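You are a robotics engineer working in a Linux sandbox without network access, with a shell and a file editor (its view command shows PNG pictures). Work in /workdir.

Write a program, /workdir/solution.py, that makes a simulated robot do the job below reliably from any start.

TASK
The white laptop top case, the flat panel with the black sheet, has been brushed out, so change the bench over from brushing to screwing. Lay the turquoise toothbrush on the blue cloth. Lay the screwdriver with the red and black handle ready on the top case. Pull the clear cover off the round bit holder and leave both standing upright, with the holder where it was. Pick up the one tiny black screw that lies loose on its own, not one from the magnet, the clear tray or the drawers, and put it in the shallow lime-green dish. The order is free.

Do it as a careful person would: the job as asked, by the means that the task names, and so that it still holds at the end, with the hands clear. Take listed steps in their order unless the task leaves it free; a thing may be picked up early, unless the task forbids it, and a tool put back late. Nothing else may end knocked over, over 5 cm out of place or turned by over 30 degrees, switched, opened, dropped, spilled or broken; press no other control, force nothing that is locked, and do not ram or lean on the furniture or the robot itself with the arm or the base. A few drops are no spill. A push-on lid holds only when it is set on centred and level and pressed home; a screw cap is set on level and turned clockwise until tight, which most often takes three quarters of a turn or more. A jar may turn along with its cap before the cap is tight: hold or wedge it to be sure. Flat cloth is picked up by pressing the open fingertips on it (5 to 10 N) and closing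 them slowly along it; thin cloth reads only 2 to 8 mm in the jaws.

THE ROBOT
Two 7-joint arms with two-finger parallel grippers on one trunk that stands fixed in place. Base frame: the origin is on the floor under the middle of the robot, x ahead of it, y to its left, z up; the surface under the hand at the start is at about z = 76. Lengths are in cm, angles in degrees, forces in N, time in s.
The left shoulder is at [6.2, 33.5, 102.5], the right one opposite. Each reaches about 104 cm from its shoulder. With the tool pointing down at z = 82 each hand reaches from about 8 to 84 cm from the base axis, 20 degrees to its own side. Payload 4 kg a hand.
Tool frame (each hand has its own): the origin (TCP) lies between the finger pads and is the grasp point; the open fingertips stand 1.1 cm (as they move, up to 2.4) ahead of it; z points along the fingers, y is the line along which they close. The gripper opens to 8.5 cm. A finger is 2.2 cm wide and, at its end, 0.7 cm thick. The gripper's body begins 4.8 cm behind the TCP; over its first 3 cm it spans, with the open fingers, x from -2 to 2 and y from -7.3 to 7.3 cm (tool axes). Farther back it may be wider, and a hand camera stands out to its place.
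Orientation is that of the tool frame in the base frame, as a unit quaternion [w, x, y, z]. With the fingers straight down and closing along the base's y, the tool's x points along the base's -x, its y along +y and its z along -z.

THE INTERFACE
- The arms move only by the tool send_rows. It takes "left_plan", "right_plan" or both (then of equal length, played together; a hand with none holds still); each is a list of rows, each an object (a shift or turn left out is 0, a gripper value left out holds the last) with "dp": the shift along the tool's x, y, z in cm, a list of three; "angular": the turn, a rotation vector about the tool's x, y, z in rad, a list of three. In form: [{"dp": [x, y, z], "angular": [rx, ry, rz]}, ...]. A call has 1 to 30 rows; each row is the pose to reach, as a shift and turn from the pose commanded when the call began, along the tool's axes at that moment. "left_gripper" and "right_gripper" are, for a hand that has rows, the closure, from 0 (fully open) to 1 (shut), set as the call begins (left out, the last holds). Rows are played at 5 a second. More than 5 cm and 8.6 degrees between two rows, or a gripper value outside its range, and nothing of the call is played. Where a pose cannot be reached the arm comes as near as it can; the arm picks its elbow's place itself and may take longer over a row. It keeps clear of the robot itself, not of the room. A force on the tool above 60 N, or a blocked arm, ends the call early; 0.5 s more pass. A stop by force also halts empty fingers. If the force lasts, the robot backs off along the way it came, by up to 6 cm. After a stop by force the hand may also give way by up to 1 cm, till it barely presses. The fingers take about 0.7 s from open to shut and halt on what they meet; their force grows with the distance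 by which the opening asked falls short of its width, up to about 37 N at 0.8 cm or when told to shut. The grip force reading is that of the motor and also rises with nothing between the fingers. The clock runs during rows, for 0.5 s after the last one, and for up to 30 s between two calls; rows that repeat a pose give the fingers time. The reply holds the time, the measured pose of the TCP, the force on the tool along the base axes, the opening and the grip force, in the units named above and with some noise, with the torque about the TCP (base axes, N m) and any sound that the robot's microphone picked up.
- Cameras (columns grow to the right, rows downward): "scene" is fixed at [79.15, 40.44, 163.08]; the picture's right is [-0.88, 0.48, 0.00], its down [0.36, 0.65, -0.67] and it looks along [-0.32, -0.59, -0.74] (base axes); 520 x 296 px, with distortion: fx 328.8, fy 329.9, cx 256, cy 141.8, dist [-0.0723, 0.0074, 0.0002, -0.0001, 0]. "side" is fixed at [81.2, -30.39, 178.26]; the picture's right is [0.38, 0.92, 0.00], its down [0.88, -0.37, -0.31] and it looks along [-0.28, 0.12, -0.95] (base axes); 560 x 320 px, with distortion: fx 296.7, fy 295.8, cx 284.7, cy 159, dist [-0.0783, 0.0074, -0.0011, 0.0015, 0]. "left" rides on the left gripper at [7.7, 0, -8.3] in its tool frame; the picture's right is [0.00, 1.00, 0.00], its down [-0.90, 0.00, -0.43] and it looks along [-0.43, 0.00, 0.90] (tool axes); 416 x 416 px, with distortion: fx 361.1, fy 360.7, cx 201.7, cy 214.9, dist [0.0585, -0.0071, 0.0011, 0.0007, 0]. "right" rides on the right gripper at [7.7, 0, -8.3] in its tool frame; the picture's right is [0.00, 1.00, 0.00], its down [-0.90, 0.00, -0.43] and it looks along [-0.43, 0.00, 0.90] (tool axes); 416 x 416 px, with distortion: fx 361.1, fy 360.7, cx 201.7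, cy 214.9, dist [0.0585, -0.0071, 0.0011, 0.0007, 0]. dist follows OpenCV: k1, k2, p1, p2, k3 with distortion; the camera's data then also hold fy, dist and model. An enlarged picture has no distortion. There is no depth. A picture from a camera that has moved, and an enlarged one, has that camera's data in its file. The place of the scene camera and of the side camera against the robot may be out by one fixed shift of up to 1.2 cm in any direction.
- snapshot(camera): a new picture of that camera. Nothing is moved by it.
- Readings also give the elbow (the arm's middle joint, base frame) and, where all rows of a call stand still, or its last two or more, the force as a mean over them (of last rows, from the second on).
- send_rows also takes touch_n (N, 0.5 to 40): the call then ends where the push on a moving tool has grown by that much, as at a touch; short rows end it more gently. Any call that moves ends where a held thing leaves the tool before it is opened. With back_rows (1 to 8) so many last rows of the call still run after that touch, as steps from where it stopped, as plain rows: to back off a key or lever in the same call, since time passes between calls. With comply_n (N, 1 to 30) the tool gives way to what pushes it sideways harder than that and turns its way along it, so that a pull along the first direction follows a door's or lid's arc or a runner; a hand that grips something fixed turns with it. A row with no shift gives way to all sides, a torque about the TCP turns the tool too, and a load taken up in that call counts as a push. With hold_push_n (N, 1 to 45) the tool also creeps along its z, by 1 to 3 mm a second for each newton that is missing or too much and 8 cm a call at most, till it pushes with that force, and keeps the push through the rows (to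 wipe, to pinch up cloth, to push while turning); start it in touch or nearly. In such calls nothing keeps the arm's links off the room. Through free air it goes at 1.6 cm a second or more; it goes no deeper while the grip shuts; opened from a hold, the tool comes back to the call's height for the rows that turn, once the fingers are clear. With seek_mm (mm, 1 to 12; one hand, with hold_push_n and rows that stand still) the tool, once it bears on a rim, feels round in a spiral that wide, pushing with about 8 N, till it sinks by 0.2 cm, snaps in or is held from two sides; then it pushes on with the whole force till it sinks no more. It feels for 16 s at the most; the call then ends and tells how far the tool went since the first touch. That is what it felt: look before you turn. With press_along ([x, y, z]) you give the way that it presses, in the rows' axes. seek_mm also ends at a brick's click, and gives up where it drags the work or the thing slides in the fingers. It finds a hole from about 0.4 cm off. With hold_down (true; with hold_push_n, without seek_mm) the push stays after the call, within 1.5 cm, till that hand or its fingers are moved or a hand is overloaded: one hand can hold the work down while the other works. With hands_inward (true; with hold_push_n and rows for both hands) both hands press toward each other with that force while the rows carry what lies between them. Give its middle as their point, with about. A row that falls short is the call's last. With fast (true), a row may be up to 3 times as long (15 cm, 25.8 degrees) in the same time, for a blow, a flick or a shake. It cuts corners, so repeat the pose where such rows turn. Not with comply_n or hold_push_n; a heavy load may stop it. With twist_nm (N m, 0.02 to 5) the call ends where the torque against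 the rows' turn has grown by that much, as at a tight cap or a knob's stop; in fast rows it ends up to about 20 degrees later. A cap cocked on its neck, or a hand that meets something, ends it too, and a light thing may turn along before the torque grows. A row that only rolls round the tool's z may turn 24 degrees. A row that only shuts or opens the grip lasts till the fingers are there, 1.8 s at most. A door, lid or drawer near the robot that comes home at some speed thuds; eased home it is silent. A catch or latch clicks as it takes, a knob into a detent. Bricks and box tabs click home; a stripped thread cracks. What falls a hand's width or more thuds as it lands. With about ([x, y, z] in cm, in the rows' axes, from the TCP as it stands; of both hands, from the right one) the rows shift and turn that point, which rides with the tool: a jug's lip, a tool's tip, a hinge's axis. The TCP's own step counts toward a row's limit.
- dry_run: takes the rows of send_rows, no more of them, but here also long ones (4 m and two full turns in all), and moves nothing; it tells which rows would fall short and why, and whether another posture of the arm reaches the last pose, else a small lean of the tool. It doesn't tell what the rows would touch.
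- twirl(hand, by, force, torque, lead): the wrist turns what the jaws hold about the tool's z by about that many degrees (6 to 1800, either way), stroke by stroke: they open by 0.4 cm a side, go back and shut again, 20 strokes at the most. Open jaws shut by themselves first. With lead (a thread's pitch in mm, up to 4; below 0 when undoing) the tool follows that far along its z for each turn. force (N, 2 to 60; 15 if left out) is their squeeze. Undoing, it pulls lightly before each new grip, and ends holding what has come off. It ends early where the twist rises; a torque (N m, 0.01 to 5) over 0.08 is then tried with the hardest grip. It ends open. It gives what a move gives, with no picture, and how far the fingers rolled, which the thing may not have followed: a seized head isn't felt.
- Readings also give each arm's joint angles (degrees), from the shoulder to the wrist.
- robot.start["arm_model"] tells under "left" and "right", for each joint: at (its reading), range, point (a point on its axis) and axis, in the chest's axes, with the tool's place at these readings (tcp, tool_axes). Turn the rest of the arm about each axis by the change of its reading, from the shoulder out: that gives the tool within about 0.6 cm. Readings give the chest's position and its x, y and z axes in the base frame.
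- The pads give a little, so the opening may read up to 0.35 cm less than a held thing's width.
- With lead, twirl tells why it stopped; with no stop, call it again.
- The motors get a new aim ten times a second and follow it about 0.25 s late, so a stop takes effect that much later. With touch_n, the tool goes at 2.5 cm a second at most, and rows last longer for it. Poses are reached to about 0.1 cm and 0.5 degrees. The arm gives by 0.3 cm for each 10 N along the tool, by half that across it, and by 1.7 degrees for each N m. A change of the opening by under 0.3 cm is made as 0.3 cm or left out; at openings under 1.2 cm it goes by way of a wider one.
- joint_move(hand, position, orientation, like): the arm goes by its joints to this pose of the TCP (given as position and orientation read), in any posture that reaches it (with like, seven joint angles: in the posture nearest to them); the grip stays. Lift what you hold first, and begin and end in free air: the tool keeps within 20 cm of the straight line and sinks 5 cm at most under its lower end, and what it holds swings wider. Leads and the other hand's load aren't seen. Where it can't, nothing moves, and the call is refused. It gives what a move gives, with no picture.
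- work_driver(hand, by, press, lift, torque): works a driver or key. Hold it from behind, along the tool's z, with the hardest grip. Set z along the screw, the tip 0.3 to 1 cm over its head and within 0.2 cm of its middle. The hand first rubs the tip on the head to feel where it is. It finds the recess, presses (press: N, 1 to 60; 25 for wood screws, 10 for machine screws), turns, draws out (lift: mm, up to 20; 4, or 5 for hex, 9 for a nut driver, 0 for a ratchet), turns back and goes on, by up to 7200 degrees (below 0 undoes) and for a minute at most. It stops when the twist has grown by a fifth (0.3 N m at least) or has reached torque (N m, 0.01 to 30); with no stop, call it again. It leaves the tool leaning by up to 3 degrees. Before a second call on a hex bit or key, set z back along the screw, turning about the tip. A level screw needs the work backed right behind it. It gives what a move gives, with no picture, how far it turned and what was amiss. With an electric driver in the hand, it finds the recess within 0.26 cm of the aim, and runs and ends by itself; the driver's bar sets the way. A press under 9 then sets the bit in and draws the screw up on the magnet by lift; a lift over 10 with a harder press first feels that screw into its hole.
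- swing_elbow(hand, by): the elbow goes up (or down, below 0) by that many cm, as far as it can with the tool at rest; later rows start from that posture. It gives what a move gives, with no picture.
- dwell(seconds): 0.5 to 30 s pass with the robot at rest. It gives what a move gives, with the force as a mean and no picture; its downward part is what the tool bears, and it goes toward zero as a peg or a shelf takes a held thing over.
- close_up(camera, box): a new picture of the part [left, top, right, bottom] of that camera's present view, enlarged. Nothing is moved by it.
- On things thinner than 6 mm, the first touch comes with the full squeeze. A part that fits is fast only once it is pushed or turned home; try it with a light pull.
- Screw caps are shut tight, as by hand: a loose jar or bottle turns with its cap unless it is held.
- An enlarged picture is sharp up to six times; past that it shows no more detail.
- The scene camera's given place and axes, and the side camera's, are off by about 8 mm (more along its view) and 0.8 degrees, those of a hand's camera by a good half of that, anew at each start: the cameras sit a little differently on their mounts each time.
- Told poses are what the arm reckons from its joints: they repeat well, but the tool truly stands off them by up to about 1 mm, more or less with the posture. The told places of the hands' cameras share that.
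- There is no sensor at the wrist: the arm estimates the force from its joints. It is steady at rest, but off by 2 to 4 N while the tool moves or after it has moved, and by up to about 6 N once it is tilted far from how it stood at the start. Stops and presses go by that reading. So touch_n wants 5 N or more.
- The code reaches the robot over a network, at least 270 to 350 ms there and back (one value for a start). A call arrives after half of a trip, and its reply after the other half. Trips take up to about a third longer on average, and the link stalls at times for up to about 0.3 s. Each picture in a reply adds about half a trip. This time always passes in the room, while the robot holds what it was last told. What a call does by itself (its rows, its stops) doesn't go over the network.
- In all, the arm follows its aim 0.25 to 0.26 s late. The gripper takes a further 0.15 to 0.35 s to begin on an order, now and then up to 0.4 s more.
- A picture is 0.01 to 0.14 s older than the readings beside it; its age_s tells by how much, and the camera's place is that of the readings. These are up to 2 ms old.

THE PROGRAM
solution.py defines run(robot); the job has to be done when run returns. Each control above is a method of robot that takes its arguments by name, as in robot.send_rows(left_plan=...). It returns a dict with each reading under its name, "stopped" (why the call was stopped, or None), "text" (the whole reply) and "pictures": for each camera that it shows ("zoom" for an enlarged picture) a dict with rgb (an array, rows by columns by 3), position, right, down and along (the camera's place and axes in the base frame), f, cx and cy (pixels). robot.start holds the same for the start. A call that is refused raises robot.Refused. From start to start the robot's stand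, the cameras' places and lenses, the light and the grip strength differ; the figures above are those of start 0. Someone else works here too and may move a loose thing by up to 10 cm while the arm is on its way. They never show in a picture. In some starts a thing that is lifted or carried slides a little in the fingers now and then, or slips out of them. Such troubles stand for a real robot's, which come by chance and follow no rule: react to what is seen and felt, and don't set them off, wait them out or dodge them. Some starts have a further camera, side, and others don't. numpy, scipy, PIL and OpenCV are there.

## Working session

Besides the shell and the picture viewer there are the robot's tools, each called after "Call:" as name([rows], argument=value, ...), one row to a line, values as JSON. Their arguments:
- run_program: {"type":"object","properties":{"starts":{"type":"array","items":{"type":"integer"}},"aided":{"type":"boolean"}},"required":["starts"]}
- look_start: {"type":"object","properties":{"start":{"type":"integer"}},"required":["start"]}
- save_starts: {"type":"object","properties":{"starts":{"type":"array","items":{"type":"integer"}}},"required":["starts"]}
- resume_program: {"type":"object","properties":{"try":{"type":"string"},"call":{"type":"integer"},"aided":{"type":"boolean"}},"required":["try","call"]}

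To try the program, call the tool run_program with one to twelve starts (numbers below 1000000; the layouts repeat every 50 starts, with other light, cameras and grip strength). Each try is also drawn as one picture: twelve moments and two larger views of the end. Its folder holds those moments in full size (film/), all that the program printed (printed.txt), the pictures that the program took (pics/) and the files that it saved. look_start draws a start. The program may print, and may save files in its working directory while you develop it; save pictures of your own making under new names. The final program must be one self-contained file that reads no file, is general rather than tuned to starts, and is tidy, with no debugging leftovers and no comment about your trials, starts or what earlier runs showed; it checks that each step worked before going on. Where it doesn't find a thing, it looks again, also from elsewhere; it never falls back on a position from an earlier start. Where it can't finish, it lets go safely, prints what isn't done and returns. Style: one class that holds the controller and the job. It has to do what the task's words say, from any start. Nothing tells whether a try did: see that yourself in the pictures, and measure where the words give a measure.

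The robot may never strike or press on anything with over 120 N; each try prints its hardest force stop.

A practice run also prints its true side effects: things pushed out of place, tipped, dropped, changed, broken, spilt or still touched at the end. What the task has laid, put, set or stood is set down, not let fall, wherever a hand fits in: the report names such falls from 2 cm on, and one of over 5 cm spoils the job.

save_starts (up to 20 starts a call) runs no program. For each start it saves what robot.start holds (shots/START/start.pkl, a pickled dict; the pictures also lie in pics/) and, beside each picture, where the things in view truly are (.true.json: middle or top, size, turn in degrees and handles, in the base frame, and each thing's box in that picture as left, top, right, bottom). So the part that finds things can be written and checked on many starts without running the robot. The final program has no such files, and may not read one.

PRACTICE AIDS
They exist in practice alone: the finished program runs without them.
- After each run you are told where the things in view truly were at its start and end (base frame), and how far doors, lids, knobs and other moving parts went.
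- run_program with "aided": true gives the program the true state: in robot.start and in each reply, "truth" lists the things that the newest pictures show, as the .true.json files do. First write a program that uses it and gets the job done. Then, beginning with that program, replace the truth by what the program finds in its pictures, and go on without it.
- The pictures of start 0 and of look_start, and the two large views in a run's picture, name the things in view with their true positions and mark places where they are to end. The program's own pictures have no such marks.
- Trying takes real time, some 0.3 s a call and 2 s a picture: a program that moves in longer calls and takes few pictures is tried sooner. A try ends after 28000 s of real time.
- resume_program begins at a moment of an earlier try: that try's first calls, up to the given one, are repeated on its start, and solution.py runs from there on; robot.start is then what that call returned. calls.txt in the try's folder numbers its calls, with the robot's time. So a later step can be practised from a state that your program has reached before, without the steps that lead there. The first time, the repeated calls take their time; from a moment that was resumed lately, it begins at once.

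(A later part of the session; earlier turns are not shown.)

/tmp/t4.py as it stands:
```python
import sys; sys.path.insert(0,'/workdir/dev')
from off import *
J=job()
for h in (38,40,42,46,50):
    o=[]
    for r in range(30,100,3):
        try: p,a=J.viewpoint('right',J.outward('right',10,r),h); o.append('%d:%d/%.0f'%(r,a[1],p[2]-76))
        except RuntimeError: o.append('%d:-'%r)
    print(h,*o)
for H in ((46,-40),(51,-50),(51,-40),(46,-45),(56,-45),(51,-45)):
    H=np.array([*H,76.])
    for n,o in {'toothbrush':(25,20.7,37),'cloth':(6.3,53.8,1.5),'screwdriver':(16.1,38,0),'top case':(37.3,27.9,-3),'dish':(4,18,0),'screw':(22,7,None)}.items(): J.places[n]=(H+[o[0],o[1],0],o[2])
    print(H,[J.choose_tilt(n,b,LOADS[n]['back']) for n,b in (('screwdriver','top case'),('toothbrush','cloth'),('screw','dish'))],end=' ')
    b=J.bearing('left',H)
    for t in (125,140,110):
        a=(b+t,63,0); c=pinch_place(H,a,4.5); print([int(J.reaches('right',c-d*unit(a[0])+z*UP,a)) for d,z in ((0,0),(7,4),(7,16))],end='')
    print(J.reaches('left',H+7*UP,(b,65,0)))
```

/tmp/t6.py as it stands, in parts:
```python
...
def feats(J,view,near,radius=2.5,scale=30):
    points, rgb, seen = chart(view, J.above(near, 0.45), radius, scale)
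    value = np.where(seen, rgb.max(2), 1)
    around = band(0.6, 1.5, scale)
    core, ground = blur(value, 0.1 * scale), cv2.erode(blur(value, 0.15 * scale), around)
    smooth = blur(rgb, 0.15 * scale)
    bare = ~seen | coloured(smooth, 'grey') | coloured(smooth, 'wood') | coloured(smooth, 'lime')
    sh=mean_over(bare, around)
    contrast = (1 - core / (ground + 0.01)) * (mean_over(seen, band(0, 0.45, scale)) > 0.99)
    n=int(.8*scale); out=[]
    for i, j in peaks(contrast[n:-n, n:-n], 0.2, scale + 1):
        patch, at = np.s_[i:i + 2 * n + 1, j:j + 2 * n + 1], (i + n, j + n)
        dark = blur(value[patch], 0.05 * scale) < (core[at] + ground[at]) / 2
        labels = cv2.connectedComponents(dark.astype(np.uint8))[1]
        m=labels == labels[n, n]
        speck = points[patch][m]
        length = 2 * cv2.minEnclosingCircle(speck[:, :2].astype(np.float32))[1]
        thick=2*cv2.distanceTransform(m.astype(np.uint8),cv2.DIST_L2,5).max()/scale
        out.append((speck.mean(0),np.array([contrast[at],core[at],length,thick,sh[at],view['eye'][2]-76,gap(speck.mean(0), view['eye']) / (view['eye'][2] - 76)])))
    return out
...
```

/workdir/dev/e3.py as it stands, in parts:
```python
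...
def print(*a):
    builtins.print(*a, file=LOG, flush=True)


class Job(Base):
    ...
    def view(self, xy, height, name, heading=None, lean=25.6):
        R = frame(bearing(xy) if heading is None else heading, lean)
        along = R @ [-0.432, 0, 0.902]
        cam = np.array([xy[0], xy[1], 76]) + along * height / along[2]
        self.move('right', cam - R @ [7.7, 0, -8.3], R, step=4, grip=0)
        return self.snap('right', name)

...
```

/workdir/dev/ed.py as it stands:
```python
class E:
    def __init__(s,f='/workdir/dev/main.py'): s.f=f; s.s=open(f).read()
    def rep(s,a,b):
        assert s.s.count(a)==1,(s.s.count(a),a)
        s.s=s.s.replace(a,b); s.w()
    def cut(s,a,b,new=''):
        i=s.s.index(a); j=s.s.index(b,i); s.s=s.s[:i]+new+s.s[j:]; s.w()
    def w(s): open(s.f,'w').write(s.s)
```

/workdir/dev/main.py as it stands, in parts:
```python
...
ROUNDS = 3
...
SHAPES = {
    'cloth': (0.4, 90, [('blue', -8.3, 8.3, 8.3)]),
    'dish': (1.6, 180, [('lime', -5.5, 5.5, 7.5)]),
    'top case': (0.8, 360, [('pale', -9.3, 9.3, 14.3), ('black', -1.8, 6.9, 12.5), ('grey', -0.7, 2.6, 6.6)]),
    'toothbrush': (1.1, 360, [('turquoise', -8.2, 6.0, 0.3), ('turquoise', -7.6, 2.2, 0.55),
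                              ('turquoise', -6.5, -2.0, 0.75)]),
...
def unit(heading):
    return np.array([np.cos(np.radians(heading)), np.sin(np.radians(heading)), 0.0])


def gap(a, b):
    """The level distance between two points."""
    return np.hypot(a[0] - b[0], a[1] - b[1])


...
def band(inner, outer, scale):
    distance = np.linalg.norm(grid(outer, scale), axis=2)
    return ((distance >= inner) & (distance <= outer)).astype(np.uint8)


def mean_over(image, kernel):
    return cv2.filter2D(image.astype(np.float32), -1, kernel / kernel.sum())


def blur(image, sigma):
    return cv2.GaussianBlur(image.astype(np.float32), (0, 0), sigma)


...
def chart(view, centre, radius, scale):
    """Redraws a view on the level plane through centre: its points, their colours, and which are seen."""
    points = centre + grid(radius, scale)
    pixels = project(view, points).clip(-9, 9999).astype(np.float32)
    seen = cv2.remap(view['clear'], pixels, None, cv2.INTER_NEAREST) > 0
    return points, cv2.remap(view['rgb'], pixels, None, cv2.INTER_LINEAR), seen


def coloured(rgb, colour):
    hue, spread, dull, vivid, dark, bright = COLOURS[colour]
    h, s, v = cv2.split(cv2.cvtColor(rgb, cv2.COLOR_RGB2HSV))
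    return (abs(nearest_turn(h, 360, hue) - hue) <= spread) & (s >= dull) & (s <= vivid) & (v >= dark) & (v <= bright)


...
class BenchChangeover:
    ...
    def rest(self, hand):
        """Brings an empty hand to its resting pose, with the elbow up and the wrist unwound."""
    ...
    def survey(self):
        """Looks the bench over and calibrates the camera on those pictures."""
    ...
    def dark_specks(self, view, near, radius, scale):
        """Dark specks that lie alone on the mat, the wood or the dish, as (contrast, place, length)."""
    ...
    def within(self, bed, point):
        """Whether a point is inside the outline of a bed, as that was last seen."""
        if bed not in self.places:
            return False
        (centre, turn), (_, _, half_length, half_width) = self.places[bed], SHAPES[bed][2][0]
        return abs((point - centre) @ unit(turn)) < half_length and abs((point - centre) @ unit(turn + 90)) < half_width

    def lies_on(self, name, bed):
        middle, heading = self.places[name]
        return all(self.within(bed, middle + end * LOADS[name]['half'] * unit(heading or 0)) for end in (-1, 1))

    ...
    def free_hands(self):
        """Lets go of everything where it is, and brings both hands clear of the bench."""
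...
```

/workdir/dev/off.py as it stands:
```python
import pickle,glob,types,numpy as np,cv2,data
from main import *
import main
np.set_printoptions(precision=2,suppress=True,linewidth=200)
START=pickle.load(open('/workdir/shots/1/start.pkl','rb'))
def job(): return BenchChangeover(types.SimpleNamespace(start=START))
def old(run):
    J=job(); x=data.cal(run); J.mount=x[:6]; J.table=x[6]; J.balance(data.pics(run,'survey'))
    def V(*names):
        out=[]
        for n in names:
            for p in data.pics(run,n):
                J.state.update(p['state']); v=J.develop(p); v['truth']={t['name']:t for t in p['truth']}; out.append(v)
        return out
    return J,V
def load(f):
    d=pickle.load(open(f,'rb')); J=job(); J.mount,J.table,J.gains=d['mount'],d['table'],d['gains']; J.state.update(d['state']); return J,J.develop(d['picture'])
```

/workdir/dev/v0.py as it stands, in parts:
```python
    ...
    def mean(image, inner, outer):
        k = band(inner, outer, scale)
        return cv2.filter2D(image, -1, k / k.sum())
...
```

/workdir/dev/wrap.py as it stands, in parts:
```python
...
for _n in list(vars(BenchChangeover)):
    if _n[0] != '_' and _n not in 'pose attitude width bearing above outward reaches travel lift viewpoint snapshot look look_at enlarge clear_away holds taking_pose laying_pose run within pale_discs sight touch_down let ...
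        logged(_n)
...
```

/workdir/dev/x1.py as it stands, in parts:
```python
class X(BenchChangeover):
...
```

```bash
cd /workdir/dev && for lv in 0.3 0.5 0.7; do sed -e "s|< (core\[at\] + ground\[at\]) / 2|< core[at]+$lv*(ground[at]-core[at])|" -e '/^print(.contrast/,$d' /tmp/t6.py > /tmp/t7.py; cat >> /tmp/t7.py <<'EOF'
A=np.array([t[3] for t in T]); B=np.array([t[3] for t in F])
ok=lambda X:X[(X[:,0]>0.3)&(X[:,4]>0.75)]
A,B=ok(A),ok(B)
print('far',np.sort(A[A[:,5]>30,2])[[0,1,*range(-12,0)]],'near',np.sort(A[A[:,5]<30,2])[[0,*range(-6,0)]],'false',np.sort(B[:,2])[:12])
EOF
python3 /tmp/t7.py; done
cat > /tmp/t8.py <<'EOF'
import sys,re; sys.path.insert(0,'/workdir/dev')
from off import *
for d in sorted(glob.glob('/workdir/runs/01[23]_*')):
    L=open(d+'/log.txt').read()
    m=re.search(r'#(\d+) locate \(screw\)  -> \[(.*?)\]',L); s=np.array(m[2].split(),float)
    J,v=load(glob.glob(f'{d}/v{int(m[1])-1:03d}_*')[0])
    p,rgb,seen=chart(v,s+[12,0.5,0.6],2,12); h=cv2.cvtColor(rgb,cv2.COLOR_RGB2HSV).reshape(-1,3); o=h[np.argsort(-h[:,1]*h[:,2])[:100]].mean(0)
    p,rgb,seen=chart(v,s+[-8,3,0],5,12); h=cv2.cvtColor(blur(rgb,1.8),cv2.COLOR_RGB2HSV)[seen]
    print(d[-11:],'orange',o,'wood',np.percentile(h,[50,99],axis=0).ravel(), np.percentile(h[:,1]*h[:,2],[99.9]))
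EOF
python3 /tmp/t8.py
```

```text
far [0.41 0.42 0.5  0.5  0.51 0.51 0.51 0.52 0.53 0.57 0.57 0.57 0.62 0.66] near [0.41 0.51 0.52 0.52 0.54 0.54 0.58] false [0.46 0.48 0.49 0.64 0.65 0.66 0.66 0.66 0.66 0.66 0.66 0.66]
far [0.44 0.45 0.57 0.57 0.57 0.58 0.58 0.58 0.59 0.69 0.7  0.72 0.96 0.96] near [0.44 0.64 0.64 0.77 0.78 0.78 0.8 ] false [0.55 0.57 0.58 0.7  0.7  0.7  0.7  0.7  0.7  0.71 0.71 0.71]
far [0.47 0.47 0.71 0.71 0.72 0.73 0.76 0.77 0.88 1.02 1.03 1.09 1.1  1.1 ] near [0.47 0.84 0.85 0.85 0.85 0.87 0.87] false [0.73 0.73 0.75 0.76 0.76 0.77 0.77 0.78 0.78 0.79 0.85 0.85]
/012_start0 orange [20.88  0.71  0.97] wood [34.29  0.36  0.42 77.58  0.72  0.51] [0.34]
/012_start1 orange [22.38  0.7   1.14] wood [33.17  0.37  0.58 78.15  0.69  0.68] [0.43]
012_start10 orange [21.98  0.7   1.08] wood [34.45  0.35  0.52 79.15  0.68  0.61] [0.39]
012_start11 orange [28.84  0.63  0.88] wood [33.9   0.34  0.56 80.18  0.62  0.66] [0.45]
012_start12 orange [21.59  0.7   1.14] wood [34.47  0.36  0.53 78.83  0.64  0.62] [0.43]
012_start14 orange [22.01  0.7   1.11] wood [33.24  0.33  0.55 77.66  0.66  0.65] [0.42]
012_start15 orange [22.46  0.7   1.03] wood [33.32  0.37  0.52 77.29  0.67  0.62] [0.42]
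012_start16 orange [21.07  0.71  1.04] wood [33.47  0.36  0.5  79.7   0.69  0.58] [0.4]
012_start17 orange [22.38  0.7   1.18] wood [33.95  0.37  0.53 79.46  0.67  0.64] [0.45]
/012_start3 orange [22.42  0.67  1.02] wood [33.17  0.34  0.53 78.53  0.66  0.62] [0.39]
/012_start4 orange [21.8   0.68  1.14] wood [34.14  0.33  0.59 79.23  0.64  0.68] [0.45]
/012_start7 orange [23.42  0.7   1.22] wood [34.08  0.37  0.58 80.35  0.67  0.7 ] [0.42]
/013_start1 orange [22.42  0.7   1.1 ] wood [33.26  0.38  0.56 77.64  0.7   0.66] [0.41]
013_start10 orange [22.42  0.7   1.11] wood [34.51  0.35  0.56 78.56  0.68  0.65] [0.44]
/013_start3 orange [22.61  0.66  1.04] wood [33.2   0.34  0.54 78.25  0.66  0.63] [0.41]
```

```bash
cd /workdir/dev && cat > /tmp/e.py <<'EOF'
import sys; sys.path.insert(0,'/workdir/dev')
from ed import E
e=E()
e.rep("'wood': (32, 18, 0.22, 0.75, 0.15, 9.0),","'wood': (32, 18, 0.22, 0.75, 0.15, 9.0),\n    'orange': (22, 14, 0.55, 1.0, 0.75, 9.0),")
e.rep("""        alone = (mean_over(bare, around) > 0.8) & (mean_over(seen, band(0, 0.45, scale)) > 0.99)
        contrast = (1 - core / (ground + 0.01)) * alone
""","""        alone = (mean_over(bare, around) > 0.7) & (mean_over(coloured(rgb, 'orange'), around) < 0.01)
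        contrast = (1 - core / (ground + 0.01)) * alone * (mean_over(seen, band(0, 0.45, scale)) > 0.99)
""")
e.rep("< (core[at] + ground[at]) / 2","< 0.7 * core[at] + 0.3 * ground[at]")
e.rep("""                slant = gap(place, view['eye']) / (view['eye'][2] - place[2])
                if contrast > 0.3 and 0.33 < length < 0.63 + 0.6 * slant:
""","""                if contrast > 0.27 and 0.33 < length < 0.62:
""")
e.rep("max(length - 0.55, 0)","max(length - 0.42, 0)")
EOF
python3 /tmp/e.py
cat > /tmp/t7.py <<'EOF'
import sys,re; sys.path.insert(0,'/workdir/dev')
from off import *
TRUE={'013_start1':[(73.05,-43),(67.6,-42.5),(67.7,-42.25),(61.3,-37)],'013_start3':[(68.1,-38.1),(62.95,-38),(56.5,-33.9)],'013_start10':[(77.9,-37.9),(72.4,-35.5),(65.9,-31.2)]}
T,F=[],[]
for d in sorted(glob.glob('/workdir/runs/01[23]_*')):
    L=open(d+'/log.txt').read(); k=d.split('/')[-1]
    for m in re.finditer(r'#(\d+) dark_specks \(view \[(.*?)\] 2.50',L):
            f=glob.glob(f'{d}/v{int(m[1]):03d}_*.pkl'); J,v=load(f[0]); near=np.array(m[2].split(),float)
            for c,p,l in J.dark_specks(v,near,2.5,30):
                t=any(gap(p,q)<0.5 for q in TRUE[k]) if k in TRUE else gap(p,near)<0.5
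                (T if t else F).append((k,m[1],p[:2],np.array([c,l])))
    s=np.array(re.search(r'locate \(screw\)  -> \[(.*?)\]',L)[1].split(),float); tc=np.array(re.search(r'locate \(top case\)  -> \[(.*?)\]',L)[1].split(),float)
    o=[]
    for f in glob.glob(d+'/v017*'):
        J,v=load(f); J.places['top case']=(tc,-3)
        o+=[(round(float(c-2*max(l-.42,0)),2),round(l,2),round(gap(p,s))) for c,p,l in J.dark_specks(v,v['eye'],32,12) if not J.within('top case',p)]
    print(k,sorted(o)[::-1][:5])
print(len(T),len(F))
for t in T:
    if t[3][0]<0.3 or not .38<t[3][1]<.57: print('T',*t)
for t in F:
    if t[3][0]>0.22 and t[3][1]<.7: print('F',*t)
EOF
python3 /tmp/t7.py
```

```text
012_start0 [(0.39, 0.37, 0), (0.29, 0.37, 0), (0.25, 0.43, 17), (0.15, 0.45, 52), (0.08, 0.5, 19)]
012_start1 [(0.46, 0.37, 0), (0.4, 0.34, 0), (0.27, 0.43, 30), (0.22, 0.26, 54), (0.21, 0.32, 57)]
012_start10 [(0.62, 0.36, 0), (0.53, 0.35, 0), (0.42, 0.28, 49), (0.17, 0.45, 8), (0.16, 0.45, 33)]
012_start11 [(0.37, 0.37, 0), (0.3, 0.34, 0), (0.25, 0.54, 9), (0.25, 0.43, 30), (0.23, 0.56, 9)]
012_start12 [(0.37, 0.46, 54), (0.32, 0.37, 0), (0.28, 0.45, 31), (0.28, 0.34, 55), (0.27, 0.36, 0)]
012_start14 [(0.6, 0.34, 0), (0.48, 0.34, 0), (0.25, 0.43, 55), (0.22, 0.43, 57), (0.22, 0.37, 8)]
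012_start15 [(0.41, 0.34, 0), (0.35, 0.34, 48), (0.34, 0.35, 0), (0.32, 0.37, 50), (0.26, 0.42, 55)]
012_start16 []
012_start17 [(0.39, 0.37, 0), (0.39, 0.37, 0), (0.21, 0.53, 53), (0.21, 0.35, 30), (0.2, 0.46, 11)]
012_start3 [(0.41, 0.34, 0), (0.39, 0.37, 0), (0.2, 0.3, 50), (0.18, 0.46, 10), (0.15, 0.47, 60)]
012_start4 [(0.36, 0.34, 0), (0.3, 0.43, 50), (0.3, 0.32, 0), (0.26, 0.45, 50), (0.22, 0.35, 54)]
012_start7 [(0.48, 0.36, 0), (0.43, 0.32, 0), (0.31, 0.37, 30), (0.29, 0.3, 51), (0.25, 0.31, 50)]
013_start1 [(0.48, 0.37, 0), (0.39, 0.37, 0), (0.27, 0.49, 54), (0.25, 0.45, 30), (0.21, 0.31, 50)]
013_start10 [(0.62, 0.36, 0), (0.53, 0.37, 0), (0.21, 0.46, 10), (0.17, 0.45, 33), (0.17, 0.45, 8)]
013_start3 [(0.44, 0.37, 0), (0.39, 0.38, 0), (0.21, 0.42, 52), (-0.01, 0.63, 9), (-0.07, 0.71, 9)]
118 106
T 012_start14 97 [ 73.07 -33.13] [0.6  0.58]
T 013_start10 104 [ 65.84 -31.12] [0.3  0.66]
T 013_start10 118 [ 65.86 -31.1 ] [0.31 0.57]
T 013_start10 122 [ 65.51 -31.13] [0.2 1.6]
T 013_start10 143 [ 65.84 -31.12] [0.28 0.58]
T 013_start10 166 [ 66.1  -31.04] [0.23 0.28]
T 013_start10 197 [ 65.81 -31.12] [0.31 0.62]
T 013_start10 222 [ 65.82 -31.12] [0.28 0.63]
T 013_start10 245 [ 66.14 -31.03] [0.24 0.28]
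T 013_start10 273 [ 65.86 -31.09] [0.31 0.57]
T 013_start10 302 [ 65.83 -31.12] [0.3  0.57]
T 013_start10 325 [ 66.09 -31.  ] [0.25 0.27]
F 013_start1 30 [ 81.74 -43.46] [0.28 0.68]
F 013_start10 30 [ 86.67 -38.38] [0.27 0.66]
F 013_start10 35 [67.59 -7.52] [0.35 0.66]
F 013_start10 107 [ 90.6  -48.18] [0.28 0.63]
F 013_start10 115 [ 85.15 -43.67] [0.24 0.49]
F 013_start10 130 [ 86.62 -38.4 ] [0.23 0.66]
F 013_start10 144 [ 85.13 -43.69] [0.24 0.49]
F 013_start10 187 [ 86.64 -38.39] [0.26 0.65]
F 013_start10 207 [ 86.62 -38.39] [0.25 0.66]
F 013_start10 223 [ 85.16 -43.67] [0.24 0.51]
F 013_start10 235 [ 86.64 -38.39] [0.26 0.66]
F 013_start10 264 [ 86.65 -38.4 ] [0.27 0.66]
F 013_start10 272 [ 85.15 -43.67] [0.24 0.5 ]
F 013_start10 286 [ 86.62 -38.4 ] [0.27 0.64]
F 013_start10 303 [ 85.14 -43.69] [0.23 0.51]
F 013_start10 324 [ 86.63 -38.12] [0.3  0.69]
F 013_start10 344 [ 86.61 -38.39] [0.26 0.66]
F 013_start10 353 [ 85.15 -43.69] [0.24 0.48]
F 013_start3 30 [ 76.87 -38.51] [0.24 0.67]
F 013_start3 43 [ 76.91 -38.39] [0.38 0.69]
```

```bash
cd /workdir/dev && cat > /tmp/e.py <<'EOF'
import sys; sys.path.insert(0,'/workdir/dev')
from ed import E
e=E()
e.rep("contrast > 0.27 and","contrast > 0.29 and")
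e.rep("widths=(0.1, 0.8)","widths=(0.08, 0.8)")
e.rep("self.asked[hand] + 0.1:","self.asked[hand] + 0.08:")
e.cut("    def within(self, bed, point):","    def lies_on(",'''    def nearest_side(self, bed, point):
        """How far a point lies outside a bed, as that was last seen, and the heading square onto that side."""
        (centre, turn), (_, _, half_length, half_width) = self.places[bed], SHAPES[bed][2][0]
        sides = zip((0, 90, 180, 270), (half_length, half_width) * 2)
        return max(((centre - point) @ unit(turn + side) - half, turn + side) for side, half in sides)

    def within(self, bed, point):
        return bed in self.places and self.nearest_side(bed, point)[0] < 0

''')
e.rep("""        middle, heading = self.places[name]
        bearing = self.bearing('right', middle)
        heading = bearing if heading is None else heading
""","""        \"\"\"The pose to pinch a thing in. A screw close to the dish is taken with the edge of the pads.\"\"\"
        middle, heading = self.places[name]
        bearing = self.bearing('right', middle)
        if name == 'screw':
            room, toward = self.nearest_side('dish', middle)
            heading, back = (toward, 0.8) if room < 2.2 else (bearing, 0.0)
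""")
e.cut("        self.rest('left')\n        self.rest('right')\n        self.survey()","\n\ndef run(robot)",'''        undone = dict.fromkeys(steps, 'it was not begun')
        try:
            self.survey()
            for _ in range(ROUNDS):
                if all([self.attempt(title, step, undone) for title, step in steps.items()]):
                    break
        except (RuntimeError, self.robot.Refused) as trouble:
            print(f'Stopped: {trouble}.')
        for title, trouble in undone.items():
            print(f'Not done: {title} ({trouble}).')
        if not undone:
            print('The bench is changed over.')
''')
e.rep("    def run(self):\n",'''    def attempt(self, title, step, undone):
        """Runs a step and keeps book of what is undone. Returns whether it was found done already."""
        try:
            settled = step()
        except (RuntimeError, self.robot.Refused) as trouble:
            undone[title] = trouble
            self.free_hands()
            return False
        undone.pop(title, None)
        return settled

    def run(self):
        """Goes through the steps till a whole round finds nothing left to do."""
''')
e.rep("""        turned = [(self.outward""","""        self.rest('left')
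        self.rest('right')
        turned = [(self.outward""")
EOF
python3 /tmp/e.py; sed -i "s/ within pale_discs/ within nearest_side attempt pale_discs/" wrap.py; cat main.py wrap.py > ../solution.py; python3 /tmp/t4.py | tail -7
```

```text
50 30:25/39 33:25/39 36:25/39 39:25/39 42:25/39 45:25/39 48:25/39 51:25/39 54:25/39 57:25/39 60:25/39 63:25/39 66:25/39 69:25/39 72:25/39 75:30/39 78:30/39 81:30/39 84:35/39 87:35/39 90:40/39 93:40/39 96:40/39 99:40/39
[ 46. -40.  76.] [(25, 0), (20, 0), (0, 0)] [1, 1, 1][1, 1, 1][1, 1, 1]True
[ 51. -50.  76.] [(30, 0), (20, 0), (0, 0)] [1, 1, 1][1, 1, 1][1, 1, 1]True
[ 51. -40.  76.] [(35, 0), (20, 0), (0, 0)] [1, 1, 1][1, 1, 1][1, 1, 1]True
[ 46. -45.  76.] [(20, 0), (20, 0), (0, 0)] [1, 1, 1][1, 1, 1][1, 1, 1]True
[ 56. -45.  76.] [(40, 0), (20, 0), (5, 0)] [1, 1, 1][1, 1, 1][1, 1, 1]True
[ 51. -45.  76.] [(30, 0), (20, 0), (0, 0)] [1, 1, 1][1, 1, 1][1, 1, 1]True
```

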